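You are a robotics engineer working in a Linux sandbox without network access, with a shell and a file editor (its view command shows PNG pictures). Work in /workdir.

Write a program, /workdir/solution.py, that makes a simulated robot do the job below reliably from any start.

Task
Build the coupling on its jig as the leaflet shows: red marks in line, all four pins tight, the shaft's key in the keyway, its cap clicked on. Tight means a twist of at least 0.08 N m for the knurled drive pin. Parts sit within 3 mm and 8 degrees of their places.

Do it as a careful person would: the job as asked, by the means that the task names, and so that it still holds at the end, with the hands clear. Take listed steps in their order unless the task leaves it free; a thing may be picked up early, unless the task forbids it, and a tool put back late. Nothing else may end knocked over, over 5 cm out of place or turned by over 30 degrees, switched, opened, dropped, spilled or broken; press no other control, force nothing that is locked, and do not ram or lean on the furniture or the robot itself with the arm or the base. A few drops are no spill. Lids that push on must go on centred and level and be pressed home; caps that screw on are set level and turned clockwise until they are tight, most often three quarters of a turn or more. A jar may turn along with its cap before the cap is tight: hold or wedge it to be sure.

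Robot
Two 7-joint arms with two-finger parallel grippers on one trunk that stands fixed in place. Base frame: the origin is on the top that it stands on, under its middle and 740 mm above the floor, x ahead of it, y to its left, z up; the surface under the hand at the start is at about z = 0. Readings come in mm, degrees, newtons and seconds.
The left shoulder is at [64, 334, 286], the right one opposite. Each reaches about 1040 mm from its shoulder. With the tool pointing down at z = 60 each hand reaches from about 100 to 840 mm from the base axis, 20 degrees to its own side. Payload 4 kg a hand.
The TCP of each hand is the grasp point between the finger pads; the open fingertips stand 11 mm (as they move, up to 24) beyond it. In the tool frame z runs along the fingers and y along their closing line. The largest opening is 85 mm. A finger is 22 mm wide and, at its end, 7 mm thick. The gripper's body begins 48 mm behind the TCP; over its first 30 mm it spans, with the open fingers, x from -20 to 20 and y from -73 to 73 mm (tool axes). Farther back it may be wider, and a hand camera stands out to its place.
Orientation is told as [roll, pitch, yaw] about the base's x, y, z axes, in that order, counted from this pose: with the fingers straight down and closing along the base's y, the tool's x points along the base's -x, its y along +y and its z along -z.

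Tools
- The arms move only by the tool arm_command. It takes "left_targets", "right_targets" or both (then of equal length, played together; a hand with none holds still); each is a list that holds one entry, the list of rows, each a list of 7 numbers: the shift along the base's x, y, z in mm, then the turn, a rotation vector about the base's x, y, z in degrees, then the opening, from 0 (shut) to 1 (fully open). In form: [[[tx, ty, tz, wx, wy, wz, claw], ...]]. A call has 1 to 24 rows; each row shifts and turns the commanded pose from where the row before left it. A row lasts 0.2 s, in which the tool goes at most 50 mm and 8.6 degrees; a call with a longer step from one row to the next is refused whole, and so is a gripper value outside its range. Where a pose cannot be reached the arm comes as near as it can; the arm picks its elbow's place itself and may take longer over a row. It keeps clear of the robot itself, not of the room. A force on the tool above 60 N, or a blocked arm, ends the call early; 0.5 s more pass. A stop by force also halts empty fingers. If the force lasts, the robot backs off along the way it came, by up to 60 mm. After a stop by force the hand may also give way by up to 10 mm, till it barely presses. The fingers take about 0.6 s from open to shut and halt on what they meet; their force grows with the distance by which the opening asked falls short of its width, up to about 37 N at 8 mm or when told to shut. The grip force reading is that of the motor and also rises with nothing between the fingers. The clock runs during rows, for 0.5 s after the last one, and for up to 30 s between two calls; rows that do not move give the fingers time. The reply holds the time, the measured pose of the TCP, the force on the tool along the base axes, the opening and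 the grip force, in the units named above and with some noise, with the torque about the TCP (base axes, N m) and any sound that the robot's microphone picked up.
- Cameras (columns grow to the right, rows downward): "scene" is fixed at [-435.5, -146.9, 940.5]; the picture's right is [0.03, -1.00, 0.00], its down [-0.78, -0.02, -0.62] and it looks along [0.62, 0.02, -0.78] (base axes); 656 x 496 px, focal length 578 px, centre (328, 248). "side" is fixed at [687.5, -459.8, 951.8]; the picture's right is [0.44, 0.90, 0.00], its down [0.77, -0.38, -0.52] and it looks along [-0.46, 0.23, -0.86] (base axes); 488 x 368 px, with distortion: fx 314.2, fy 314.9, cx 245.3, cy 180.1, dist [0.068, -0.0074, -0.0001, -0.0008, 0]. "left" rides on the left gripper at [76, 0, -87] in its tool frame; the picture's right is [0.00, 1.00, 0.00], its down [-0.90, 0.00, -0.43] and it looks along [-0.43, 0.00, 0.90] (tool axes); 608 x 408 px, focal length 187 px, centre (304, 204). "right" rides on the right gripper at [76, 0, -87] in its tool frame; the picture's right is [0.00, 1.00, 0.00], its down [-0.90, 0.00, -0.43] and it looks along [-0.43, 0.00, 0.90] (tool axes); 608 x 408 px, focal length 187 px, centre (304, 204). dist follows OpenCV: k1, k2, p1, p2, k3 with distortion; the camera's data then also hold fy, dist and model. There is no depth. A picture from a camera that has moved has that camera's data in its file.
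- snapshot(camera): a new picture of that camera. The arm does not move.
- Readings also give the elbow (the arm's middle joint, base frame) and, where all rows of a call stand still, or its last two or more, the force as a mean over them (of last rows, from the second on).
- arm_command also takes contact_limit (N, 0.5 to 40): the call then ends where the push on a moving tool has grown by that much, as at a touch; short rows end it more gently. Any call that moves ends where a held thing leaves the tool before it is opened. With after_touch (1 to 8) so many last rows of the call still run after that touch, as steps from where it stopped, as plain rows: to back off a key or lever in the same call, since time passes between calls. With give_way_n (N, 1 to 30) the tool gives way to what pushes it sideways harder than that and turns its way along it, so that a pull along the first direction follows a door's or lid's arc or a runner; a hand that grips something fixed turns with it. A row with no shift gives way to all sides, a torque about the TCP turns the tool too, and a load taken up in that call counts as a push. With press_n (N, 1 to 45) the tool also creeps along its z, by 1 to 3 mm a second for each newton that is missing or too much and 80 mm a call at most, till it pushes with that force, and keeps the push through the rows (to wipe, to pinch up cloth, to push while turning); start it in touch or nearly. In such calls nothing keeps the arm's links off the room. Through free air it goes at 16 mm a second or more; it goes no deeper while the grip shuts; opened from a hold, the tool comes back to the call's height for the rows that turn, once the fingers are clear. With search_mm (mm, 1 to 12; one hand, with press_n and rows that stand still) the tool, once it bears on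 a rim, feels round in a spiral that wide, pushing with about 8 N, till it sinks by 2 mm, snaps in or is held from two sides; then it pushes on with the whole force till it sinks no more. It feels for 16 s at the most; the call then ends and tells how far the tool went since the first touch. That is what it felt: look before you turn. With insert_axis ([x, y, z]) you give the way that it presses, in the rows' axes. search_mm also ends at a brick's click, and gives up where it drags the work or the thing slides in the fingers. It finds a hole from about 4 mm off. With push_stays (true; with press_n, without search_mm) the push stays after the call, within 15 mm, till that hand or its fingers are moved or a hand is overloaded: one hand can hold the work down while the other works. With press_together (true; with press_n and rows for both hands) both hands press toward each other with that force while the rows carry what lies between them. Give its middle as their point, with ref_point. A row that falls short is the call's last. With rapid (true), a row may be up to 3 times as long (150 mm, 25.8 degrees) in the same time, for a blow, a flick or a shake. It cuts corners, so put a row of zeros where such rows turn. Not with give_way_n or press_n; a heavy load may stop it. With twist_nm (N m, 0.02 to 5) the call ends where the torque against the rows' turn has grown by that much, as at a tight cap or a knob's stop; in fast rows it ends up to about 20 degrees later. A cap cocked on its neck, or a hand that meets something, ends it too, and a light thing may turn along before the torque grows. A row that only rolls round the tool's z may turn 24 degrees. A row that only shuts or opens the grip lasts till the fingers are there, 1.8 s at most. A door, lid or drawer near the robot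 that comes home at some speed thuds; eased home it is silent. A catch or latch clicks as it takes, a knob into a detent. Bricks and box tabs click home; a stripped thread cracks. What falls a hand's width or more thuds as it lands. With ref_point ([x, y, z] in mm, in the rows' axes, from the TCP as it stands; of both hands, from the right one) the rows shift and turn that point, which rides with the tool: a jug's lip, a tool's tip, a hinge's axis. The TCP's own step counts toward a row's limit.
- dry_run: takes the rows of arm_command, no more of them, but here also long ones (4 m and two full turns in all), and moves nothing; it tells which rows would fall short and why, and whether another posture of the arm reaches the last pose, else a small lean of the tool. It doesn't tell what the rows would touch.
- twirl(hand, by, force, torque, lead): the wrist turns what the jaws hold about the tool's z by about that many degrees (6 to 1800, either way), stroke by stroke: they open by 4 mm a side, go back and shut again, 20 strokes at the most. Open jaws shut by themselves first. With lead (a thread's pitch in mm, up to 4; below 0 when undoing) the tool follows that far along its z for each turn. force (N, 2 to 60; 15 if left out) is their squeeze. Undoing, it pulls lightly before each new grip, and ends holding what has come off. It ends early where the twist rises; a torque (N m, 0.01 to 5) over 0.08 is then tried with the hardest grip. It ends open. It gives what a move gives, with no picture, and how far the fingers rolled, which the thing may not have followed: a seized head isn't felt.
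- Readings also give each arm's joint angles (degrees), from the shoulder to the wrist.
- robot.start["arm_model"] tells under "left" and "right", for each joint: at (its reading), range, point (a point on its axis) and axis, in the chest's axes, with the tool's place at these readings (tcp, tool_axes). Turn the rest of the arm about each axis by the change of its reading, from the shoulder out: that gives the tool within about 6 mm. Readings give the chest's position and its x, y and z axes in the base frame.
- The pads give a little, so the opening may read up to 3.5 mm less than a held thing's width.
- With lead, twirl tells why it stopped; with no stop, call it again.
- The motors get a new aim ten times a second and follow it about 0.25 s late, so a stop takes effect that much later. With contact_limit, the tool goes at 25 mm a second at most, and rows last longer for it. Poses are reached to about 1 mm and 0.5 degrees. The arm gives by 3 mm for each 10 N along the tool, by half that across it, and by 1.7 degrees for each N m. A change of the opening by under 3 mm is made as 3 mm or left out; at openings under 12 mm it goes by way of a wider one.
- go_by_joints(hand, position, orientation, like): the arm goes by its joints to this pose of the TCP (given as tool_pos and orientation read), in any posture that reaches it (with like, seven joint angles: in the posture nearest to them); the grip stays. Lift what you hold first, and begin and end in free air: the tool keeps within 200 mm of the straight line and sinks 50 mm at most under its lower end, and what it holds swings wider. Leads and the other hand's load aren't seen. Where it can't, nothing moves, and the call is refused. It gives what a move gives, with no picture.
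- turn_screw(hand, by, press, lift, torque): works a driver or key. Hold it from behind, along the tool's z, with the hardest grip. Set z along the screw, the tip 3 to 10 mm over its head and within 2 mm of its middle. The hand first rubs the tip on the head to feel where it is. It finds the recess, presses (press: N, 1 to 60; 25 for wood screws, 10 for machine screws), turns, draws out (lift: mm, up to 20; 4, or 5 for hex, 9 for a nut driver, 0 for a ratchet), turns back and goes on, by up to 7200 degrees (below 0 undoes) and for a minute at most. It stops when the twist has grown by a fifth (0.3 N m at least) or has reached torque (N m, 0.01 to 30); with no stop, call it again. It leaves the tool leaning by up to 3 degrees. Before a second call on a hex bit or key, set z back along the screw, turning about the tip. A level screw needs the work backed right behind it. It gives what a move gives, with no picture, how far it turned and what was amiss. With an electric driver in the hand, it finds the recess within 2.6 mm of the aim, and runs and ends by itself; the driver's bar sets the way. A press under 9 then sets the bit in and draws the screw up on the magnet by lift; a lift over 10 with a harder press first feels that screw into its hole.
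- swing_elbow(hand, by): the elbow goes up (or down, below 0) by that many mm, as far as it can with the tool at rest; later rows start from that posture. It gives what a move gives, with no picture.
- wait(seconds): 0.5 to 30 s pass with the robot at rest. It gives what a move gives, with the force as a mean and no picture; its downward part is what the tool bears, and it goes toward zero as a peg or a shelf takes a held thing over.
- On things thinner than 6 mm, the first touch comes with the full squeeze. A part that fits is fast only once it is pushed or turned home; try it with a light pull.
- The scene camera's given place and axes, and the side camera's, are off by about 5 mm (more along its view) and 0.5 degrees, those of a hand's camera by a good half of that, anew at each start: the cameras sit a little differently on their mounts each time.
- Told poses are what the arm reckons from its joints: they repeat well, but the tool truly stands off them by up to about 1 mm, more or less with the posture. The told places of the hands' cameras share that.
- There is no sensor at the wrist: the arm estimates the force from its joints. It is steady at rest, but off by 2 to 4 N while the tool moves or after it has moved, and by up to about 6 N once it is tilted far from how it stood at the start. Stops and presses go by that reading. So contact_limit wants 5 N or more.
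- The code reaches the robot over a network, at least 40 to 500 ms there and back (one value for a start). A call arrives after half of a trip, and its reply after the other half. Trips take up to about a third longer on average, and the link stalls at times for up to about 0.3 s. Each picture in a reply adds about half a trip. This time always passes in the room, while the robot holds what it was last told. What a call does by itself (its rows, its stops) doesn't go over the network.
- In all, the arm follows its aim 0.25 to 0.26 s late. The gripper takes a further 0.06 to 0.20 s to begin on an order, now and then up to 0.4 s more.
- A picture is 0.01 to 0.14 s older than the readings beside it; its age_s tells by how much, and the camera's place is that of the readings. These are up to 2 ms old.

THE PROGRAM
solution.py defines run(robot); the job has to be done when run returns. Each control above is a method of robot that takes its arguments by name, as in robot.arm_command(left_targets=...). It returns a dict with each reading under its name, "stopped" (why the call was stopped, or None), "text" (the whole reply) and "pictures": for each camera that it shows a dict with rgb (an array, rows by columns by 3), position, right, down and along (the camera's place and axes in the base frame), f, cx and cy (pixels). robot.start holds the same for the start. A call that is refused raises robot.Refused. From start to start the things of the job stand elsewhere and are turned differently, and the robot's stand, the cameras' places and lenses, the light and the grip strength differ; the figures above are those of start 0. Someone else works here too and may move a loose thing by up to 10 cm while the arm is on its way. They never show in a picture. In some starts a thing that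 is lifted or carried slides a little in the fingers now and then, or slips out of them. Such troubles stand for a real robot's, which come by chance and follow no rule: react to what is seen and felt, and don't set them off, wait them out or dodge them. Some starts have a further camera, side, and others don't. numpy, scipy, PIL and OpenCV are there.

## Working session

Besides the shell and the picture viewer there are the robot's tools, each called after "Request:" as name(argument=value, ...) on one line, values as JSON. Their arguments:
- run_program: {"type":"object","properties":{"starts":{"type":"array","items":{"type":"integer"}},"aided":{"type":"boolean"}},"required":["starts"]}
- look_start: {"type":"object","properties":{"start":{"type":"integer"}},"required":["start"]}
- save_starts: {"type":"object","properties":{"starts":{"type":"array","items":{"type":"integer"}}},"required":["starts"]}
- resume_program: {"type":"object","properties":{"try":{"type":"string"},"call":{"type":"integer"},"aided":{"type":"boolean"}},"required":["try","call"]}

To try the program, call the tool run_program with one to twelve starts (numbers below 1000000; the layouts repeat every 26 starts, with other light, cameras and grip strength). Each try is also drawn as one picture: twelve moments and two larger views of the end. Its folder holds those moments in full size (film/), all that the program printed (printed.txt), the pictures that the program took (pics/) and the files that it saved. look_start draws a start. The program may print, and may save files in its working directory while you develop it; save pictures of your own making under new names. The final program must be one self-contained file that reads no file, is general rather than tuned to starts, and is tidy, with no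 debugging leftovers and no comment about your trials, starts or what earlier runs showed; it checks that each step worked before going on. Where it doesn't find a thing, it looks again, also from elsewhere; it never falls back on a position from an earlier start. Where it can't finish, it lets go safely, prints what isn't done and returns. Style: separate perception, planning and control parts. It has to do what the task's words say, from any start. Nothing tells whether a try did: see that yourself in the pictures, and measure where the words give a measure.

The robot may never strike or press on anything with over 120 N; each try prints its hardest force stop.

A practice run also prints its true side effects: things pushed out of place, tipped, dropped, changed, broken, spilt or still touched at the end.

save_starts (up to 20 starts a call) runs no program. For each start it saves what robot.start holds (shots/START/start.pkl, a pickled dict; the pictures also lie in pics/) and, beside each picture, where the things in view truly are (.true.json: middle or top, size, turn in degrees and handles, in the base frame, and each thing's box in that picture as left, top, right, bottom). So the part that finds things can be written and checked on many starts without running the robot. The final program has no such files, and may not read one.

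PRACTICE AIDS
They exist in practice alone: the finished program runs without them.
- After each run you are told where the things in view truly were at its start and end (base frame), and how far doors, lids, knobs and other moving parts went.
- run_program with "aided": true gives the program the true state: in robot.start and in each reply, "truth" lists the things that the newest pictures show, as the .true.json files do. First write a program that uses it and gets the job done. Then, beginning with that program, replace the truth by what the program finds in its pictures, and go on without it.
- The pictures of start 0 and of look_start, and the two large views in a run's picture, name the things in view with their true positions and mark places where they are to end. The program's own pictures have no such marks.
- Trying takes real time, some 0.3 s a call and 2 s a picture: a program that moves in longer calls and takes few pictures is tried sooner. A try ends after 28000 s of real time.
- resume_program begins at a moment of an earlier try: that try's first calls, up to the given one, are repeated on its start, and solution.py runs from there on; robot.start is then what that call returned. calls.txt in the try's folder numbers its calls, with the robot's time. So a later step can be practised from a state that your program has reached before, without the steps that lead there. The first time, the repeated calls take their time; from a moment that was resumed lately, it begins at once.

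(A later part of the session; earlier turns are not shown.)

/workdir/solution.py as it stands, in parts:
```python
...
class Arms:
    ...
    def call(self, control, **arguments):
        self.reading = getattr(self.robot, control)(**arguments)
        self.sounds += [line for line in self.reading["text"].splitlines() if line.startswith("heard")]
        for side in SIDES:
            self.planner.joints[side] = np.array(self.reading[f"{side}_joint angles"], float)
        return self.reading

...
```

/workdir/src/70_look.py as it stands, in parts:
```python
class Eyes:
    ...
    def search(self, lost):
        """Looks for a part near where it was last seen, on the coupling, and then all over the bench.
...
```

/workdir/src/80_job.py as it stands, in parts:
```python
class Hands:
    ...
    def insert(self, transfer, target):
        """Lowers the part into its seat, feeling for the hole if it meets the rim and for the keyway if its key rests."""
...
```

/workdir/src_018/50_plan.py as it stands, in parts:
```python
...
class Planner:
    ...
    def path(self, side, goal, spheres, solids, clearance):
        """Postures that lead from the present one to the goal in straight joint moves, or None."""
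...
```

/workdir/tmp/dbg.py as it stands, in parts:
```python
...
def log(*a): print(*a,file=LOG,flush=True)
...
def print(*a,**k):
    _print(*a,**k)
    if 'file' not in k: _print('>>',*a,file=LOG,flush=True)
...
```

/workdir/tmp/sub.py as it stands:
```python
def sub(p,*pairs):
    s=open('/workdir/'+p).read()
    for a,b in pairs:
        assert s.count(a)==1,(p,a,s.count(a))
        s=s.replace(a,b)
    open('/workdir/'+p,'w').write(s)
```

```bash
cd /workdir && cat src/80_job.py
```

```text
class Hands:
    """The handling of one part at a time: picking it up, fitting it, and putting it back if that fails."""

    TIGHTENING_TORQUE = 0.15
    THREAD_TURN = 900.0  # a pin turns at least so far before it is home
    STROKES = (60.0, 24.0)  # the shorter one is for tight spots
    KEY_TURNS = (4.0, -4.0, 8.0, -8.0, 12.0, -12.0)
    TWIRL_TIPS = JIG_TOP + 42.2  # the fingertips' height on a pin's head: just above the hub

    def __init__(self, arms, eyes):
        self.arms, self.eyes, self.planner, self.station = arms, eyes, arms.planner, arms.planner.station

    # ---- picking up

    def aim_at(self, transfer):
        """Brings the hand near the part and looks. Gives the pose to grasp it from, or None if it has moved."""
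        part, planned = transfer.part, Part(transfer.part.kind, transfer.start)
        self.arms.set_opening(transfer.side, transfer.opening)
        self.arms.travel(transfer.side, transfer.pick.joints)
        self.eyes.confirm(transfer.side, part)
        if np.linalg.norm(part.middle - planned.middle) > 4.0 or np.linalg.norm(turn_between(planned.pose, part.pose)) > 8.0:
            return None
        return part.pose @ np.linalg.inv(planned.pose) @ transfer.pick.poses[3]

    def grasp(self, transfer, grasp):
        """Takes hold of the part; gives its pose in the hand, where the jaws have centred it."""
        arms, side, part = self.arms, transfer.side, transfer.part
        arms.move(side, backed_off(grasp, 30.0))
        arms.settle(side, backed_off(grasp, 30.0))
        if arms.feel_toward(side, grasp) < 2.5:
            arms.settle(side, grasp)
            arms.set_opening(side, 0.0)
            if self.holding(transfer):
                hold = np.linalg.inv(arms.pose(side)) @ part.pose
                return shifted(hold, (0.0, -apply(np.linalg.inv(arms.pose(side)), [grasp[:3, 3]])[0, 1], 0.0))
            arms.set_opening(side, transfer.opening)
        arms.move(side, backed_off(grasp, LOOK_DISTANCE))
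        if not part.at_rest:
            self.station.lost.append(part)
        raise Trouble(f"the hand did not get hold of the {part.kind.name}")

    def holding(self, transfer):
        return -3.5 < self.arms.width(transfer.side) - transfer.width < 2.5

    def keep(self, transfer):
        if not self.holding(transfer):
            raise Trouble(f"the {transfer.part.kind.name} slipped in the fingers")

    # ---- putting down

    def let_go(self, transfer):
        arms, side = self.arms, transfer.side
        arms.set_opening(side, min(arms.width(side), transfer.width + 3.0) + RELEASE_PLAY)
        arms.load[side] = np.zeros((0, 4))
        arms.move(side, backed_off(arms.pose(side), 50.0))

    def set_down(self, transfer, target):
        arms, side = self.arms, transfer.side
        arms.feel_toward(side, shifted(target, 12.0 * UP))
        arms.feel_toward(side, shifted(target, -0.5 * UP), 10.0, 6.0)
        if arms.width(side) < 4.0:
            raise Trouble(f"the {transfer.part.kind.name} slipped out of the hand")
        self.let_go(transfer)

    def insert(self, transfer, target):
        """Lowers the part into its seat, feeling for the hole if it meets the rim and for the keyway if its key rests."""
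        arms, side, seat = self.arms, transfer.side, transfer.seat
        depth = seat.entry - seat.short
        above = shifted(target, (depth + 4.0) * UP)

        def height():
            self.keep(transfer)
            return arms.pose(side)[2, 3] - target[2, 3]

        if arms.feel_toward(side, above) < 2.5:
            arms.settle(side, above)
            self.keep(transfer)
            arms.feel_toward(side, shifted(target, -0.7 * UP), 10.0, 6.0)
        for _ in range(2):
            for turn in self.KEY_TURNS if transfer.part.kind is SHAFT else ():
                if depth - 8.0 < height() < depth - 2.0:
                    turned = slid(target, (0.0, 0.0, turn), seat.pose)
                    arms.move(side, shifted(turned, (height() + 1.0) * UP), 10.0)
                    arms.feel_toward(side, shifted(turned, -0.7 * UP), 10.0, 6.0)
            if 2.5 < height() < depth + 6.0:
                arms.rows(side, np.zeros((8, 6)), press_n=9.0, insert_axis=[0, 0, -1], search_mm=5.0)
        if not -5.0 < height() < min(depth / 2, 8.0):
            arms.move(side, shifted(arms.pose(side), (depth + HOVER_HEIGHT - height()) * UP), 40.0)
            raise Trouble(f"the {transfer.part.kind.name} did not go in")

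    def click_on(self, side):
        """Presses the cap, which sits on the shaft, until it is heard to snap."""
        arms, start = self.arms, self.arms.pose(side)
        for depth in (5.0, 8.0, 11.0, None):
            if any("snap" in sound for sound in arms.sounds):
                push = max(arms.reading[f"{side}_wrist_force"][2] - 3.0, 0.0)
                arms.move(side, shifted(arms.pose(side), 0.3 * push * UP), 10.0)
                return
            if depth:
                arms.move(side, shifted(start, -depth * UP), 5.0, contact_limit=32.0)
        arms.move(side, shifted(start, (SEATS[CAP][1] + HOVER_HEIGHT) * UP), 40.0)
        raise Trouble("the cap did not click")

    def fit(self, transfer, hold, place):
        """Puts the held part, which hovers over its seat, into it."""
        arms, side, part = self.arms, transfer.side, transfer.part
        base = self.eyes.see_coupling(side)
        seat = seat_on(base, part.kind, place)
        axes = base[:3, :3] @ self.station.jig[:3, :3].T @ transfer.place.poses[2][:3, :3]
        arms.sounds.clear()
        self.insert(transfer, make_pose(seat.pose[:3, 3] + seat.short * UP - axes @ hold[:3, 3], axes))
        if part.kind is CAP:
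            self.click_on(side)
        self.let_go(transfer)
        part.pose = seated_pose(base, part.kind, place)
        part.fitted = part.kind is not FLANGE or self.eyes.marks_in_line([arms.look(side)], part)

    # ---- whole moves

    def carry_out(self, transfer, place=None):
        """Takes a part to a spot on the bench, or to that place on the jig."""
        arms, side, part = self.arms, transfer.side, transfer.part
        grasp = self.aim_at(transfer)
        if grasp is None:
            return
        hold = self.grasp(transfer, grasp)
        self.station.parts.remove(part)
        arms.load[side] = part_spheres(part.kind, hold)
        lifted = shifted(grasp, transfer.pick.poses[5][:3, 3] - transfer.pick.poses[4][:3, 3])
        posture, _ = self.planner.models[side].follow(self.planner.joints[side], lifted)
        path = arms.find_way(side, posture, transfer.place.joints)
        if path is None:
            self.let_go(transfer)
            self.station.parts.append(part)
            raise Trouble(f"no clear way to carry the {part.kind.name}")
        try:
            arms.move(side, lifted)
            self.keep(transfer)
            arms.travel(side, transfer.place.joints, path)
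            self.keep(transfer)
            if transfer.seat.on_bench:
                self.set_down(transfer, transfer.place.poses[2])
                part.pose = transfer.end
            else:
                self.fit(transfer, hold, place)
        except Exception:
            self.take_back(transfer, hold, posture, grasp)
            raise
        self.station.parts.append(part)
        if part.fitted:
            self.eyes.check_seat(side, part)

    def take_back(self, transfer, hold, posture, grasp):
        """After a mishap: puts the part back where it was picked up, or else notes where it left the hand."""
        arms, side, part = self.arms, transfer.side, transfer.part
        arms.call("wait", seconds=0.5)
        if arms.width(side) > 4.0:
            with suppress(Trouble):
                arms.travel(side, posture)
                self.set_down(transfer, grasp)
                self.station.parts.append(part)
                return
        if arms.width(side) > 4.0:
            lowest = (apply(arms.pose(side), arms.spheres(side)[:, :3])[:, 2] - arms.spheres(side)[:, 3]).min()
            with suppress(Trouble):
                arms.feel_toward(side, shifted(arms.pose(side), -lowest * UP))
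        self.station.lost.append(Part(part.kind, arms.pose(side) @ hold))
        self.let_go(transfer)

    def drag(self, drag):
        """Slides a part along the bench; where it then lies has to be looked for."""
        arms, side, poses = self.arms, drag.way.side, drag.way.poses
        arms.set_opening(side, drag.opening)
        arms.travel(side, drag.way.joints)
        self.station.lost.append(drag.part)
        arms.settle(side, poses[0])
        if arms.feel_toward(side, poses[2]) < 4.0:
            arms.set_opening(side, 0.0 if drag.squeeze else drag.opening)
            arms.feel_toward(side, poses[4], 25.0, 12.0)
            arms.set_opening(side, drag.opening)
        arms.move(side, backed_off(arms.pose(side), 45.0))

    def stance_at(self, pin, stroke):
        """The best way for an arm to take a pin's head from above with room to roll by a stroke, or None."""
        width = 2 * PIN.radius
        grips = tool_pose((*pin.pose[:2, 3], self.TWIRL_TIPS + fingertip_reach(width)), np.arange(0.0, 360.0, 7.5))
        hand = hand_spheres(width + 10.0)
        swept = np.vstack([np.column_stack([hand[:, :3] @ turn.T, hand[:, 3]])
                           for turn in spin(2, np.linspace(-10.0, stroke + 5.0, 6))])
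        poses = np.stack([backed_off(grips, 50.0), grips], 1)
        ways = [way for side in SIDES for way in self.planner.reach(side, poses, [hand, swept], [])]
        return min(ways, key=lambda way: way.cost + (way.joints[6] / 100) ** 2, default=None)

    def tighten(self, pin):
        """Turns a pin that stands in its hole until it is tight."""
        arms, width = self.arms, 2 * PIN.radius
        for stroke in self.STROKES:
            way = self.stance_at(pin, stroke)
            if way:
                break
        else:
            raise Trouble("a pin is out of reach")
        side = way.side
        arms.set_opening(side, width + 10.0)
        arms.travel(side, way.joints)
        flange = Post(self.station.jig[:3, 3], FLANGE_RADIUS, JIG_TOP + 21.0, 0.0)
        share, pose = fit_edges([arms.look(side)], PIN, pin.pose, [flange], 3.0)
        if share > 0.3:
            pin.pose = pose
        tight = self.screw_in(side, pin, make_pose((*pin.pose[:2, 3], way.poses[1][2, 3]), way.poses[1][:3, :3]), stroke)
        arms.set_opening(side, width + 10.0)
        arms.move(side, backed_off(arms.pose(side), 50.0))
        if not tight:
            raise Trouble("a pin did not come tight")
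        pin.pose = shifted(pin.pose, -SEATS[PIN][2] * UP)

    def screw_in(self, side, pin, grip, stroke):
        """Twirls a pin; tells whether its thread has run out and the twist reaches the torque on grip after grip."""
        arms, stops = self.arms, 0
        for _ in range(int(2400 / stroke)):
            if arms.feel_toward(side, grip) > 2.5:
                break
            reading = arms.call("twirl", hand=side, by=stroke, force=15, torque=self.TIGHTENING_TORQUE)
            pin.turned += reading["fingers rolled"]
            if reading["stopped"] and "torque" not in reading["stopped"]:
                break
            stops = stops + 1 if reading["stopped"] else 0
            if stops >= (2 if pin.turned > self.THREAD_TURN else 5):
                return True
        return False


class Job:
    """The leaflet's steps in their order, each tried again after a fresh look if it goes wrong."""

    def __init__(self, robot):
        self.station = Station()
        self.planner = Planner(robot.start, self.station)
        self.transfers = TransferPlanner(self.planner)
        self.arms = Arms(robot, self.planner)
        self.eyes = Eyes(self.arms)
        self.hands = Hands(self.arms, self.eyes)
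        self.steps = [("find the jig", self.find_jig),
                      ("find the parts", self.eyes.take_stock),
                      ("make room", self.make_room),
                      *((f"put in bush {k}", self.fit, BUSH, k) for k in (1, 2, 3, 4)),
                      ("put in the spigot", self.fit, SPIGOT),
                      ("put on the spacer", self.fit, SPACER),
                      ("put on the flange, red marks in line", self.fit, FLANGE),
                      *((f"put in pin {k}", self.fit, PIN, k) for k in (1, 2, 3, 4)),
                      *((f"tighten pin {k}", self.tighten, k) for k in (1, 2, 3, 4)),
                      ("put in the shaft, key in the keyway", self.fit, SHAFT),
                      ("click on the cap", self.fit, CAP)]

    def find_jig(self):
        self.eyes.find_station()
        self.planner.choose_rest()

    def make_room(self):
        """Brings into the open what is propped up, or what the hands could not get at beside the finished coupling."""
        for kind in (PIN, SHAFT, CAP) * 2:
            self.eyes.find_lost()
            for part in [p for p in self.station.loose(kind) if not p.at_rest or self.transfers.hemmed_in(p)]:
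                transfer = self.transfers.aside(part)
                if transfer:
                    self.attempt("make room", self.carry_out, transfer, times=1)

    def fit(self, kind, number=1):
        """Goes on until so many parts of a kind are on the jig."""
        station = self.station
        for _ in range(12):
            self.eyes.find_lost()
            if len(station.fitted(kind)) >= number:
                return
            if kind in (PIN, SHAFT, CAP):
                self.fit(FLANGE)
            parts, place = station.loose(kind), station.free_places(kind)[0]
            if not parts:
                station.lost.append(Part(kind, station.jig))
                raise Trouble(f"no {kind.name} is in sight")
            known = kind is not SHAFT or not parts[0].at_rest or self.eyes.study_key(parts[0])
            transfer = self.transfers.choose(parts, seat_on(station.jig, kind, place), lambda part: known and part.at_rest)
            transfer = transfer or self.transfers.clearing(parts[0])
            if transfer:
                self.carry_out(transfer, place)
            else:
                self.draw_out(parts[0])
        raise Trouble(f"the {kind.name} did not get to its place")

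    def carry_out(self, transfer, place=None):
        try:
            self.hands.carry_out(transfer, place)
        except Trouble:
            self.transfers.failed_grasps.append(transfer.pick.poses[3])
            raise

    def draw_out(self, part):
        drag = self.transfers.dragging(part)
        if drag is None:
            self.station.lost.append(part)
            raise Trouble(f"no way to bring a {part.kind.name} to its place")
        self.hands.drag(drag)

    def tighten(self, number):
        self.hands.tighten(self.station.fitted(PIN)[number - 1])

    def attempt(self, name, action, *arguments, times=10):
        """Tries an action until it works, and says each time what went wrong; tells whether it did work."""
        for _ in range(times):
            try:
                action(*arguments)
                return True
            except Exception as trouble:
                print(f"{name}: {trouble}")
        return False

    def run(self):
        while self.steps and self.attempt(*self.steps[0]):
            self.steps.pop(0)
        for side in sorted(self.planner.rest, key=self.arms.resting.__contains__):
            self.attempt(f"clear the {side} hand", self.arms.rest, side)
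        print("Not done: " + "; ".join(step[0] for step in self.steps) if self.steps else "The coupling is built.")


def run(robot):
    Job(robot).run()
```

```bash
cd /workdir && ls runs | tail -30; grep -n "twirl" runs/042_start25/log.txt | tail -60 | cut -c1-220
```

```text
037_start81
037_start96
038_start1
038_start10
038_start15
038_start20
038_start24
038_start8
039_start1
039_start13
039_start17
039_start2
039_start22
039_start5
040_start82
040_start83
040_start84
040_start85
040_start86
040_start87
041_start31
041_start5
041_start8
041_start85
042_start12
042_start16
042_start21
042_start25
042_start4
042_start7
727:   630 2012.1 tighten twirl r {'by': 60.0, 'force': 15, 'torque': 0.15} [332.1, -217.9, 130.0] [0.8, 0.4, 0.8] 26.4 [-0.1, -0.2, 134.8] [-0.12, 0.23, -0.12] ['fingers rolled: 60.0', 'strokes: 1']
729:   632 2021.8 tighten twirl r {'by': 60.0, 'force': 15, 'torque': 0.15} [332.9, -218.0, 128.4] [-0.1, 0.2, -0.3] 26.1 [0.2, 0.3, 134.9] [-0.04, 0.24, -0.03] ['fingers rolled: 60.0', 'strokes: 1']
731:   634 2031.8 tighten twirl r {'by': 60.0, 'force': 15, 'torque': 0.15} [332.8, -218.4, 128.9] [-0.7, 1.7, -0.4] 26.4 [-0.2, -0.1, 135.4] [-0.31, 0.14, -0.3] ['fingers rolled: 60.0', 'strokes: 1']
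733:   636 2041.4 tighten twirl r {'by': 60.0, 'force': 15, 'torque': 0.15} [332.6, -217.9, 128.7] [-0.9, 1.3, 0.3] 26.4 [0.1, 0.0, 134.8] [-0.28, 0.16, -0.12] ['fingers rolled: 60.0', 'strokes: 1']
735:   638 2051.4 tighten twirl r {'by': 60.0, 'force': 15, 'torque': 0.15} [332.6, -218.1, 128.6] [-0.8, 0.2, 0.3] 26.1 [-0.1, 0.2, 135.1] [-0.27, -0.03, -0.08] ['fingers rolled: 60.0', 'strokes: 1']
737:   640 2060.9 tighten twirl r {'by': 60.0, 'force': 15, 'torque': 0.15} [331.9, -217.6, 129.7] [-0.3, 2.5, -0.9] 26.4 [0.0, 0.2, 134.6] [-0.45, 0.11, -0.2] ['fingers rolled: 60.0', 'strokes: 1']
739:   642 2071.0 tighten twirl r {'by': 60.0, 'force': 15, 'torque': 0.15} [332.5, -218.1, 128.5] [0.0, 1.4, 0.5] 26.4 [0.0, 0.1, 135.2] [-0.26, 0.39, -0.06] ['fingers rolled: 60.0', 'strokes: 1']
741:   644 2082.6 tighten twirl r {'by': 60.0, 'force': 15, 'torque': 0.15} [332.6, -217.5, 129.4] [0.6, 0.2, -0.1] 26.4 [0.0, 0.1, 134.8] [-0.02, 0.39, -0.13] ['fingers rolled: 60.0', 'strokes: 1']
743:   646 2100.6 tighten twirl r {'by': 60.0, 'force': 15, 'torque': 0.15} [333.3, -218.4, 129.2] [-0.3, 1.1, -0.8] 26.4 [0.1, 0.0, 136.0] [-0.27, 0.39, -0.11] ['fingers rolled: 60.0', 'strokes: 2']
745:   648 2111.6 tighten twirl r {'by': 60.0, 'force': 15, 'torque': 0.15} [332.7, -218.1, 129.0] [-0.1, 0.7, -1.6] 26.4 [-0.4, 0.0, 135.2] [-0.23, 0.17, -0.16] ['fingers rolled: 60.0', 'strokes: 1']
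747:   650 2122.6 tighten twirl r {'by': 60.0, 'force': 15, 'torque': 0.15} [332.4, -217.5, 129.2] [0.3, 1.0, -2.0] 26.4 [0.2, 0.3, 134.8] [-0.18, 0.29, -0.11] ['fingers rolled: 60.0', 'strokes: 1']
749:   652 2138.5 tighten twirl r {'by': 60.0, 'force': 15, 'torque': 0.15} [332.3, -218.1, 129.8] [-0.5, 2.3, 0.1] 26.4 [-0.1, -0.1, 163.6] [-0.4, 0.03, -0.23] ['fingers rolled: 23.0', 'strokes: 2', 'stopped: the twist 
751:   654 2156.1 tighten twirl r {'by': 60.0, 'force': 15, 'torque': 0.15} [333.2, -218.4, 128.8] [-0.2, 0.6, -0.1] 26.1 [-0.2, -0.2, 127.4] [-0.11, 0.05, -0.05] ['fingers rolled: 60.0', 'strokes: 3']
753:   656 2166.9 tighten twirl r {'by': 60.0, 'force': 15, 'torque': 0.15} [333.3, -218.1, 128.9] [-0.9, 0.9, 0.1] 26.4 [0.1, 0.1, 134.8] [-0.1, 0.15, -0.03] ['fingers rolled: 60.0', 'strokes: 1']
755:   658 2185.8 tighten twirl r {'by': 60.0, 'force': 15, 'torque': 0.15} [333.1, -218.2, 128.8] [0.4, 2.4, -0.1] 26.4 [-0.3, 0.1, 136.2] [-0.44, 0.3, -0.24] ['fingers rolled: 60.0', 'strokes: 2']
757:   660 2196.8 tighten twirl r {'by': 60.0, 'force': 15, 'torque': 0.15} [333.0, -218.0, 128.7] [-0.7, 0.2, -1.9] 26.4 [0.2, -0.3, 135.0] [-0.11, 0.02, -0.22] ['fingers rolled: 60.0', 'strokes: 1']
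759:   662 2215.0 tighten twirl r {'by': 60.0, 'force': 15, 'torque': 0.15} [332.1, -218.0, 128.9] [1.6, 0.7, 0.7] 26.4 [-0.2, 0.0, 138.2] [-0.11, 0.44, -0.12] ['fingers rolled: 44.0', 'strokes: 2', 'stopped: the twist a
761:   664 2232.3 tighten twirl r {'by': 60.0, 'force': 15, 'torque': 0.15} [333.0, -218.1, 129.1] [-0.4, 2.0, -0.6] 26.1 [-0.1, 0.1, 161.1] [-0.25, 0.02, -0.05] ['fingers rolled: 20.0', 'strokes: 2', 'stopped: the twist
772:   674 2261.2 tighten twirl l {'by': 60.0, 'force': 15, 'torque': 0.15} [288.5, -260.1, 129.3] [-0.2, 1.3, -0.5] 26.4 [-0.1, 0.1, 52.6] [-0.16, -0.1, -0.06] ['fingers rolled: 60.0', 'strokes: 1']
774:   676 2271.0 tighten twirl l {'by': 60.0, 'force': 15, 'torque': 0.15} [288.1, -261.2, 129.0] [0.1, 1.8, -0.1] 26.4 [0.2, 0.0, 52.5] [-0.32, -0.05, -0.04] ['fingers rolled: 60.0', 'strokes: 1']
776:   678 2281.0 tighten twirl l {'by': 60.0, 'force': 15, 'torque': 0.15} [287.8, -261.5, 128.8] [-0.3, 1.5, -0.4] 26.4 [-0.1, 0.0, 52.5] [-0.24, -0.09, -0.09] ['fingers rolled: 60.0', 'strokes: 1']
778:   680 2291.0 tighten twirl l {'by': 60.0, 'force': 15, 'torque': 0.15} [287.9, -260.7, 129.0] [-0.7, 0.9, 0.8] 26.4 [-0.1, -0.1, 52.6] [-0.21, -0.21, -0.16] ['fingers rolled: 60.0', 'strokes: 1']
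780:   682 2300.8 tighten twirl l {'by': 60.0, 'force': 15, 'torque': 0.15} [288.5, -260.8, 129.1] [0.4, 1.2, -0.7] 26.4 [0.1, -0.1, 52.3] [-0.25, -0.02, -0.03] ['fingers rolled: 60.0', 'strokes: 1']
782:   684 2310.8 tighten twirl l {'by': 60.0, 'force': 15, 'torque': 0.15} [288.3, -260.7, 129.0] [-0.7, 1.4, 0.3] 26.4 [-0.2, 0.1, 52.5] [-0.26, -0.21, -0.17] ['fingers rolled: 60.0', 'strokes: 1']
784:   686 2320.8 tighten twirl l {'by': 60.0, 'force': 15, 'torque': 0.15} [288.5, -260.6, 129.0] [-1.3, 0.5, -1.3] 26.4 [-0.1, 0.0, 52.6] [0.01, -0.27, -0.16] ['fingers rolled: 60.0', 'strokes: 1']
786:   688 2330.6 tighten twirl l {'by': 60.0, 'force': 15, 'torque': 0.15} [288.4, -261.0, 129.0] [-0.7, 0.8, -0.4] 26.4 [0.1, 0.2, 52.4] [-0.09, -0.14, -0.14] ['fingers rolled: 60.0', 'strokes: 1']
788:   690 2340.6 tighten twirl l {'by': 60.0, 'force': 15, 'torque': 0.15} [288.1, -261.2, 129.3] [-0.2, 1.2, -0.3] 26.4 [0.0, 0.0, 52.6] [-0.01, -0.07, -0.13] ['fingers rolled: 60.0', 'strokes: 1']
790:   692 2350.4 tighten twirl l {'by': 60.0, 'force': 15, 'torque': 0.15} [288.0, -261.5, 129.6] [0.0, 0.2, -0.2] 26.4 [0.2, 0.0, 52.5] [-0.02, -0.07, -0.16] ['fingers rolled: 60.0', 'strokes: 1']
792:   694 2360.4 tighten twirl l {'by': 60.0, 'force': 15, 'torque': 0.15} [288.2, -260.9, 128.4] [0.5, 1.4, -0.1] 26.4 [0.1, 0.0, 52.4] [-0.22, 0.05, -0.09] ['fingers rolled: 60.0', 'strokes: 1']
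794:   696 2370.4 tighten twirl l {'by': 60.0, 'force': 15, 'torque': 0.15} [288.4, -260.9, 129.2] [0.8, 0.3, 0.2] 26.1 [-0.2, -0.2, 52.7] [-0.03, 0.05, -0.12] ['fingers rolled: 60.0', 'strokes: 1']
796:   698 2380.2 tighten twirl l {'by': 60.0, 'force': 15, 'torque': 0.15} [288.1, -260.9, 129.4] [0.5, 1.2, -0.6] 26.4 [0.0, 0.2, 52.5] [-0.02, -0.12, -0.12] ['fingers rolled: 60.0', 'strokes: 1']
798:   700 2390.2 tighten twirl l {'by': 60.0, 'force': 15, 'torque': 0.15} [288.3, -261.0, 129.1] [1.0, -0.5, -0.5] 26.4 [0.2, 0.1, 52.3] [0.01, 0.09, -0.32] ['fingers rolled: 60.0', 'strokes: 1']
800:   702 2400.2 tighten twirl l {'by': 60.0, 'force': 15, 'torque': 0.15} [288.0, -261.2, 128.9] [-0.5, 2.1, -0.1] 26.1 [-0.3, 0.0, 52.4] [-0.25, 0.04, -0.16] ['fingers rolled: 60.0', 'strokes: 1']
802:   704 2410.2 tighten twirl l {'by': 60.0, 'force': 15, 'torque': 0.15} [288.1, -261.3, 129.2] [0.3, 2.2, -1.0] 26.4 [0.3, 0.0, 52.5] [-0.18, 0.0, -0.06] ['fingers rolled: 60.0', 'strokes: 1']
804:   706 2420.2 tighten twirl l {'by': 60.0, 'force': 15, 'torque': 0.15} [288.2, -261.0, 129.1] [0.6, -0.4, -1.8] 26.4 [-0.1, 0.2, 52.7] [-0.04, -0.1, -0.28] ['fingers rolled: 60.0', 'strokes: 1']
806:   708 2430.0 tighten twirl l {'by': 60.0, 'force': 15, 'torque': 0.15} [288.0, -261.0, 129.0] [-0.4, 0.5, 0.3] 26.4 [-0.1, -0.2, 52.3] [-0.11, -0.15, -0.19] ['fingers rolled: 60.0', 'strokes: 1']
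808:   710 2441.8 tighten twirl l {'by': 60.0, 'force': 15, 'torque': 0.15} [288.0, -261.3, 129.3] [-0.4, -0.1, 0.4] 26.4 [0.0, 0.3, 52.9] [-0.03, -0.19, -0.09] ['fingers rolled: 60.0', 'strokes: 1']
810:   712 2461.7 tighten twirl l {'by': 60.0, 'force': 15, 'torque': 0.15} [287.9, -261.0, 129.3] [0.7, 0.0, -0.4] 27.1 [-0.1, -0.1, 84.0] [-0.19, 0.02, -0.16] ['fingers rolled: 52.0', 'strokes: 2', 'stopped: the twist 
812:   714 2479.8 tighten twirl l {'by': 60.0, 'force': 15, 'torque': 0.15} [288.4, -260.9, 129.3] [1.5, 1.7, -1.2] 27.1 [-0.1, -0.1, 48.8] [-0.27, -0.03, -0.19] ['fingers rolled: 60.0', 'strokes: 3']
814:   716 2492.2 tighten twirl l {'by': 60.0, 'force': 15, 'torque': 0.15} [288.1, -261.2, 129.9] [0.5, 0.6, -0.8] 27.1 [0.0, 0.0, 52.8] [-0.07, 0.04, -0.18] ['fingers rolled: 60.0', 'strokes: 1']
816:   718 2509.2 tighten twirl l {'by': 60.0, 'force': 15, 'torque': 0.15} [288.1, -261.5, 128.7] [1.0, 1.4, -0.3] 26.4 [-0.3, 0.0, 84.7] [-0.23, -0.01, -0.21] ['fingers rolled: 20.0', 'strokes: 2', 'stopped: the twist 
818:   720 2520.2 tighten twirl l {'by': 60.0, 'force': 15, 'torque': 0.15} [288.2, -261.1, 129.2] [-0.7, 1.1, -1.6] 27.1 [-0.1, 0.1, 52.6] [-0.14, -0.2, -0.18] ['fingers rolled: 60.0', 'strokes: 1']
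820:   722 2539.4 tighten twirl l {'by': 60.0, 'force': 15, 'torque': 0.15} [288.0, -261.1, 128.8] [-0.6, 1.0, -0.3] 26.4 [-0.1, -0.2, 84.7] [-0.07, -0.15, -0.21] ['fingers rolled: 48.0', 'strokes: 2', 'stopped: the twis
822:   724 2557.3 tighten twirl l {'by': 60.0, 'force': 15, 'torque': 0.15} [288.1, -261.4, 129.1] [-0.5, 1.5, -1.5] 26.4 [-0.1, -0.1, 48.6] [-0.14, -0.06, -0.01] ['fingers rolled: 60.0', 'strokes: 3']
824:   726 2568.5 tighten twirl l {'by': 60.0, 'force': 15, 'torque': 0.15} [288.0, -261.2, 129.1] [0.3, -0.5, -1.3] 27.1 [-0.1, -0.1, 52.4] [0.1, 0.07, -0.15] ['fingers rolled: 60.0', 'strokes: 1']
826:   728 2580.3 tighten twirl l {'by': 60.0, 'force': 15, 'torque': 0.15} [288.3, -261.1, 129.3] [-0.1, 0.1, -1.5] 27.1 [-0.1, 0.0, 52.6] [-0.07, -0.13, -0.25] ['fingers rolled: 60.0', 'strokes: 1']
828:   730 2591.3 tighten twirl l {'by': 60.0, 'force': 15, 'torque': 0.15} [287.8, -261.3, 129.2] [0.8, 1.7, -0.4] 27.1 [-0.3, 0.1, 52.5] [-0.34, 0.09, -0.23] ['fingers rolled: 60.0', 'strokes: 1']
830:   732 2603.7 tighten twirl l {'by': 60.0, 'force': 15, 'torque': 0.15} [288.4, -261.2, 129.4] [-0.9, -0.1, -0.3] 27.1 [0.1, 0.3, 52.4] [0.13, -0.21, -0.33] ['fingers rolled: 60.0', 'strokes: 1']
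832:   734 2615.1 tighten twirl l {'by': 60.0, 'force': 15, 'torque': 0.15} [287.7, -261.7, 129.6] [0.1, 1.0, -0.6] 27.1 [0.1, 0.1, 52.5] [-0.2, -0.18, -0.34] ['fingers rolled: 60.0', 'strokes: 1']
834:   736 2627.4 tighten twirl l {'by': 60.0, 'force': 15, 'torque': 0.15} [288.7, -260.9, 128.5] [0.2, 1.2, -1.4] 27.1 [0.3, -0.3, 52.6] [-0.14, 0.17, -0.09] ['fingers rolled: 60.0', 'strokes: 1']
836:   738 2638.2 tighten twirl l {'by': 60.0, 'force': 15, 'torque': 0.15} [288.5, -260.7, 129.9] [0.7, 1.4, -1.4] 27.1 [-0.2, 0.1, 52.5] [-0.12, 0.05, -0.15] ['fingers rolled: 60.0', 'strokes: 1']
838:   740 2654.5 tighten twirl l {'by': 60.0, 'force': 15, 'torque': 0.15} [288.4, -261.1, 128.8] [1.1, 1.9, -0.1] 26.4 [0.2, 0.1, 86.4] [-0.27, -0.06, -0.06] ['fingers rolled: 23.0', 'strokes: 2', 'stopped: the twist a
840:   742 2665.5 tighten twirl l {'by': 60.0, 'force': 15, 'torque': 0.15} [288.4, -260.8, 129.3] [-0.9, 0.3, -2.2] 27.1 [-0.1, 0.0, 52.6] [-0.08, -0.23, -0.07] ['fingers rolled: 60.0', 'strokes: 1']
842:   744 2676.5 tighten twirl l {'by': 60.0, 'force': 15, 'torque': 0.15} [288.9, -261.0, 129.3] [0.8, 1.4, -0.5] 27.1 [-0.1, 0.1, 52.1] [-0.17, 0.23, -0.22] ['fingers rolled: 60.0', 'strokes: 1']
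844:   746 2688.9 tighten twirl l {'by': 60.0, 'force': 15, 'torque': 0.15} [288.1, -261.2, 129.5] [-0.8, 1.9, 0.6] 27.1 [-0.1, 0.2, 52.4] [-0.05, -0.23, -0.09] ['fingers rolled: 60.0', 'strokes: 1']
846:   748 2701.5 tighten twirl l {'by': 60.0, 'force': 15, 'torque': 0.15} [288.1, -261.4, 129.3] [0.3, 0.7, -0.1] 27.1 [0.0, 0.0, 52.9] [-0.08, -0.05, -0.06] ['fingers rolled: 60.0', 'strokes: 1']
848:   750 2712.5 tighten twirl l {'by': 60.0, 'force': 15, 'torque': 0.15} [288.1, -261.0, 129.3] [-0.8, 1.8, 0.0] 27.1 [0.0, 0.1, 52.5] [-0.26, -0.13, -0.38] ['fingers rolled: 60.0', 'strokes: 1']
850:   752 2723.7 tighten twirl l {'by': 60.0, 'force': 15, 'torque': 0.15} [288.1, -261.4, 129.2] [-0.4, 1.7, 0.3] 27.1 [-0.4, 0.1, 52.4] [-0.35, -0.16, -0.36] ['fingers rolled: 60.0', 'strokes: 1']
858:   759 2749.5 tighten twirl l {'by': 60.0, 'force': 15, 'torque': 0.15} [288.0, -261.8, 128.7] [-1.2, 1.0, 0.1] 26.4 [0.0, 0.1, 62.3] [-0.2, -0.25, -0.07] ['fingers rolled: 39.0', 'strokes: 2', 'stopped: the twist at
860:   761 2766.4 tighten twirl l {'by': 60.0, 'force': 15, 'torque': 0.15} [288.0, -262.7, 129.4] [-0.4, 0.4, -0.1] 26.4 [0.2, -0.2, 62.1] [-0.08, -0.06, -0.27] ['fingers rolled: 35.0', 'strokes: 2', 'stopped: the twist
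```

```bash
cd /workdir && cat > tmp/twirls.py <<'EOF'
import re,glob,sys
for f in sorted(glob.glob('runs/0[34]*_start*/log.txt')):
    if f.split('/')[1][:3]<'037': continue
    seq=[];cur=None
    for line in open(f):
        if 'STEP' in line and 'tighten' in line:
            cur=[];seq.append(cur)
        if ' twirl ' in line and cur is not None:
            m=re.search(r"fingers rolled: ([\d.-]+)', 'strokes: (\d+)",line)
            if m: cur.append((float(m.group(1)),int(m.group(2)),'stopped' in line))
    out=[]
    for c in seq:
        t=0;s=''
        first=None
        for r,n,st in c:
            t+=r
            if st and first is None: first=t
            s+='S' if st else ('.' if n==1 else str(n))
        out.append(f"{s}({first and int(first)})")
    print(f.split('/')[1],*out)
EOF
python3 tmp/twirls.py; grep -m3 -h "stopped: the twist" runs/042_start25/log.txt | cut -c150-500
```

```text
037_start77 .................2SS(1091) ......................S.S......SS(1356) .............................SS(1771) ..................SS(1131)
037_start78 .................SS(1072) .................2SS(1097) ..................SS(1097) ..................SS(1082)
037_start79 .................2SS(1116) ..................SS(1108) .................SS(1067) ..................SS(1100)
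037_start80 .................SS(1062) .................SS(1062) ..................SS(1082) ..................SS(1088)
037_start81 ..................SS(1082) ..................SS(1082) .................SS(1062) .................SS(1062)
037_start96 ..................SS(1082) ..................SS(1082) ..................SS(1082) ..................SS(1082)
038_start1 .................SS(1062) ..................3SS(1162) ..................SS(1098) .................SS(1062)
038_start10 .................2SS(1082) ..................SS(1102) ..................SS(1102) .................SS(1062)
038_start15 .................SS(1062) ..................SS(1082) .................SS(1067) ..................SS(1082)
038_start20 ..................SS(1082) ..................SS(1097) ..................SS(1098) .................2SS(1097)
038_start24 ..................SS(1082) ..................SS(1082) .................SS(1062) ..................SS(1082)
038_start8 .................SS(1062) ..................SS(1082) ..................SS(1082) ..................SS(1082)
039_start1 .................SS(1080) ..................SS(1097) ..................SS(1108) .................2SS(1097)
039_start13 ..................SS(1107) ..................SS(1128) ..................SS(1107) ..................SS(1082)
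039_start17 ..................SS(1082) ..................SS(1107) ..................SS(1082) ..................SS(1082)
039_start2 .................SS(1062) ..................SS(1082) .................SS(1062) ..................SS(1082)
039_start22 .................SS(1061) .................SS(1062) .................SS(1061) ..................SS(1082)
039_start5 .................SS(1068) ..................SS(1082) ..................SS(1082) ..................SS(1082)
040_start82 ..................SS(1100) ..................SS(1108) ..................SS(1116) ..................SS(1082)
040_start83 ..................SS(1082) ..................SS(1082) .................SS(1062) .................SS(1062)
040_start84 .................SS(1062) ..................SS(1082) ..................SS(1082) .................SS(1061)
040_start85
040_start86 ..................SS(1083) ..................SS(1082) ..................SS(1082) ..................SS(1082)
040_start87 ..................SS(1088) ..................SS(1082) ..................SS(1082) .................SS(1062)
041_start31
041_start5
041_start8
041_start85
042_start12 .................SS(1072) ..................SS(1081) ..................SS(1108) .................SS(1062)
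042_start16 .................SS(1062) ..................SS(1097) ..................S3SS(1100) ..................SS(1098)
042_start21 ..................SS(1082) ..................SS(1082) ..................SS(1082) .................SS(1061)
042_start25 .................2..SS(1233) ..................2........SS(1671) ...................2..S3.2.SS(1343) ...................S3.S.S3.......S......SS(1192)
042_start4 .................SS(1072) ..................SS(1082) ..................SS(1082) ..................SS(1082)
042_start7 .................SS(1062) ..................SS(1082) ...................SS(1142) ..................SS(1093)
, 0.05] ['fingers rolled: 33.0', 'strokes: 2', 'stopped: the twist at the wrist rose to the torque asked for']
7, -0.13] ['fingers rolled: 23.0', 'strokes: 2', 'stopped: the twist at the wrist rose to the torque asked for']
5, -0.09] ['fingers rolled: 51.0', 'strokes: 2', 'stopped: the twist at the wrist rose to the torque asked for']
```

```bash
cd /workdir && cat tmp/sub.py && python3 - <<'EOF'
import sys; sys.path.insert(0,'tmp')
from sub import sub
sub('src/80_job.py',
 ('''            reading = arms.call("twirl", hand=side, by=stroke, force=15, torque=self.TIGHTENING_TORQUE)
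''','''            squeeze = 15 if pin.turned < 1.3 * self.THREAD_TURN else 30  # a light grip slips round a pin that is home
            reading = arms.call("twirl", hand=side, by=stroke, force=squeeze, torque=self.TIGHTENING_TORQUE)
'''))
EOF
./build.sh tmp/dbg.py && python3 -c "import ast;ast.parse(open('solution.py').read())" && cat tmp/dbg.py
```

```text
def sub(p,*pairs):
    s=open('/workdir/'+p).read()
    for a,b in pairs:
        assert s.count(a)==1,(p,a,s.count(a))
        s=s.replace(a,b)
    open('/workdir/'+p,'w').write(s)

import pickle, time, traceback, copy, sys
np.set_printoptions(precision=1,suppress=True,linewidth=200)
LOG=open('log.txt','w')
def log(*a): print(*a,file=LOG,flush=True)
def note(*a): print(*a);log(*a)
_call=Arms.call;NC=[0];TRUTH=[[]];KEEP=[]
def _logged(self,control,**a):
    side=a.get('hand') or ('left' if 'left_targets' in a else 'right')
    opt={k:v for k,v in a.items() if k not in('left_targets','right_targets','hand','position','orientation','like')}
    try: r=_call(self,control,**a)
    except self.robot.Refused as e: log('  REFUSED',control,e);raise
    NC[0]+=1;extra=[l[:90] for l in r['text'].split('\n') if l and not l.startswith(('left','right','time_s','chest'))]
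    log('  ',NC[0],r['time_s'],sys._getframe(2).f_code.co_name,control[:5],side[0],opt or '',*[r[side+'_'+k] for k in('tool_pos','wrist_force','grip_width')+(('orientation','ft_torque') if 'screw_in' in [sys._getframe(i).f_code.co_name for i in range(1,6)] else ())],extra or '')
    return r
Arms.call=_logged
def _look(self,camera):
    r=self.robot.snapshot(camera=camera);NC[0]+=1;TRUTH[0]=r.get('truth',[])
    v=self.view_of(camera,r['pictures'][camera]);v.n=NC[0];log('  ',NC[0],'look',camera,sys._getframe(1).f_code.co_name)
    st=self.planner.station
    KEEP.append(dict(n=NC[0],width=self.width(camera),by=sys._getframe(1).f_code.co_name,cam=camera,pic={k:(cv2.imencode('.png',np.ascontiguousarray(x[...,:3]))[1].tobytes() if k=='rgb' else x) for k,x in r['pictures'][camera].items()},fix=self.camera_fix.get(camera),tool=self.pose(camera) if camera in SIDES else None,truth=TRUTH[0],
      sph=self.planner.robot_spheres({s:self.spheres(s) for s in SIDES}).astype(np.float32),jig=st.jig,leaflet=st.leaflet,wall=st.wall,parts=[(p.kind.name,p.pose,p.fitted) for p in st.parts]))
    return v
Arms.look=_look
TN={'bush':'bush','spigot':'spigot','spacer':'spacer','flange':'flange','pin':'drive pin','shaft':'keyed shaft','cap':'cap'}
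def true_near(kind,p):
    T=[t for t in TRUTH[0] if TN[kind.name] in t['name'] and 'box' not in t['name']]
    return min(T,key=lambda t:np.linalg.norm(t['centre']-p)) if T else None
def against_truth(p):
    t=true_near(p.kind,p.middle)
    return f"err {(p.middle-t['centre']).round(1)} tilt {round(p.tilt)}/{t['tilt']}"+(f" yaw {round(wrap(t['yaw']-90-azimuth_of(p.pose[:3,0])))}" if p.kind.keyed and p.tilt<10 else '') if t else 'no truth'
_see=Eyes.see_coupling;HELD=[None]
def _seec(self,side):
    r=_see(self,side);t,hold=HELD[0];log('     in hand',against_truth(Part(t.part.kind,self.arms.pose(side)@hold)),'base',r[:2,3],round(azimuth_of(r[:3,0]),1));return r
Eyes.see_coupling=_seec
_gr=Hands.grasp
def _grasp(self,t,g):
    h=_gr(self,t,g);HELD[0]=t,h
    DROP[0]=None
    if RNG[0].random()<INJECT.get(t.part.kind.name,0) and DROPPED[0]<MAXDROPS: DROP[0]=RNG[0].random()**DROPBIAS
    return h
Hands.grasp=_grasp
INJECT={};DROP=[None];RNG=[np.random.default_rng(0)];DROPPED=[0];MAXDROPS=6;DROPBIAS=.5
_ta=Arms._travel_alone
def _travel(self,side,goal,path=None):
    if DROP[0] is None or not len(self.load[side]) or not path: return _ta(self,side,goal,path)
    Q=np.array([self.planner.joints[side],*path]);L=np.r_[0,np.cumsum(np.abs(np.diff(Q,axis=0)).max(1))];x=min(DROP[0]*1.15,1)*L[-1];DROP[0]=None;DROPPED[0]+=1
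    for q in [*Q[1:][L[1:]<x],np.array([np.interp(x,L,c) for c in Q.T])]: self._swing(side,q)
    self.set_opening(side,self.width(side)+8);self.call('wait',seconds=1.);self.set_opening(side,0)
    p=Part(HELD[0][0].part.kind,self.pose(side)@HELD[0][1])
    raise Trouble(f'INJECTED drop at {p.middle.round()} tilt {round(p.tilt)} from jig {round(np.linalg.norm((p.middle-self.planner.station.jig[:3,3])[:2]))}')
Arms._travel_alone=_travel
_fs=fit_stray
def fit_stray(views,kind,place,reach,solids):
    t=time.time();s,p=_fs(views,kind,place,reach,solids);log('     stray',kind.name,'at',place,[v.n for v in views],'sure %.2f'%s,p.middle,against_truth(p),'%.0fs'%(time.time()-t));return s,p
_us=unexplained_spots
def unexplained_spots(*a):
    r=_us(*a);log('     spots',r);return r
def shows_in_seat(views,part,solids,least,_f=shows_in_seat):
    r=_f(views,part,solids,least);log('     seat',part.kind.name,'%.2f'%fit_edges(views,part.kind,part.pose,solids,1.0)[0],r,against_truth(part));return r
def refine_part(views,part,solids,_f=refine_part):
    r=_f(views,part,solids)
    if sys._getframe(1).f_code.co_name!='list_parts': log('     refine',part.kind.name,'%.2f'%r,against_truth(part))
    return r
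_co=Hands.carry_out
def _carry(self,t,*a):
    lean=lambda T:round(np.degrees(np.arctan2(T[2,0],-T[2,2])))
    log('TRANSFER',t.part.kind.name,t.part.middle,t.pick.side,'stage' if t.seat.on_bench else '',lean(t.pick.poses[0]),lean(t.place.poses[0]),t.width,t.opening,round(t.cost,1),t.pick.joints,t.place.joints)
    return _co(self,t,*a)
Hands.carry_out=_carry
_dr=Hands.drag
def _drag(self,d):
    log('DRAG',d.part.kind.name,d.part.middle,d.way.side,d.opening,d.squeeze,round(d.cost,1),d.way.poses[2][:3,2],d.way.poses[2][:3,1],d.way.poses[4][:3,3]-d.way.poses[2][:3,3]);return _dr(self,d)
Hands.drag=_drag
_att=Job.attempt
def _attempt(self,name,*a,**k):
    def traced(f):
        def g(*x):
            try: return f(*x)
            except Trouble: raise
            except Exception: print(traceback.format_exc());raise
        return g
    a=(traced(a[0]),*a[1:])
    if k: return _att(self,name,*a,**k)
    log('STEP',name,'after call',NC[0]);st=self.station
    pickle.dump(dict(left=len(self.steps),station=(st.jig,st.leaflet,st.wall,[(p.kind.name,p.pose,p.fitted) for p in st.parts],st.surveyed),fix=self.arms.camera_fix,seen=self.eyes.jig_as_seen,rest=self.planner.rest,resting=self.arms.resting,opening=self.arms.opening,
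       start={k:({c:{'position':p['position']} for c,p in v.items()} if k=='pictures' else v) for k,v in self.start.items() if k!='truth'}),open('state_%d.pkl'%NC[0],'wb'))
    return _att(self,name,*a)
Job.attempt=_attempt
_print=print
def print(*a,**k):
    _print(*a,**k)
    if 'file' not in k: _print('>>',*a,file=LOG,flush=True)
def note(*a): print(*a)
RESUME=None
def run(robot):
    RNG[0]=np.random.default_rng(int(robot.start['pictures']['scene']['rgb'].sum()))
    try:
        if RESUME:
            import base64
            S=pickle.loads(base64.b64decode(RESUME[1]));now=robot.start;robot.start=S['start'];job=Job(robot);robot.start=now;st=job.station;NC[0]=RESUME[0]
            st.jig,st.leaflet,st.wall,P,st.surveyed=S['station'];st.parts=[Part([k for k in KINDS if k.name==n][0],p,f) for n,p,f in P]
            job.arms.camera_fix,job.eyes.jig_as_seen,job.planner.rest,job.arms.resting,job.arms.opening=S['fix'],S['seen'],S['rest'],S['resting'],S['opening']
            job.steps=job.steps[-S['left']:];job.start=S['start'];job.arms.call('wait',seconds=0.5)
        else: job=Job(robot);job.start=dict(robot.start)
        job.run()
    except Exception: print(traceback.format_exc())
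    pickle.dump(KEEP,open('keep.pkl','wb'))
```

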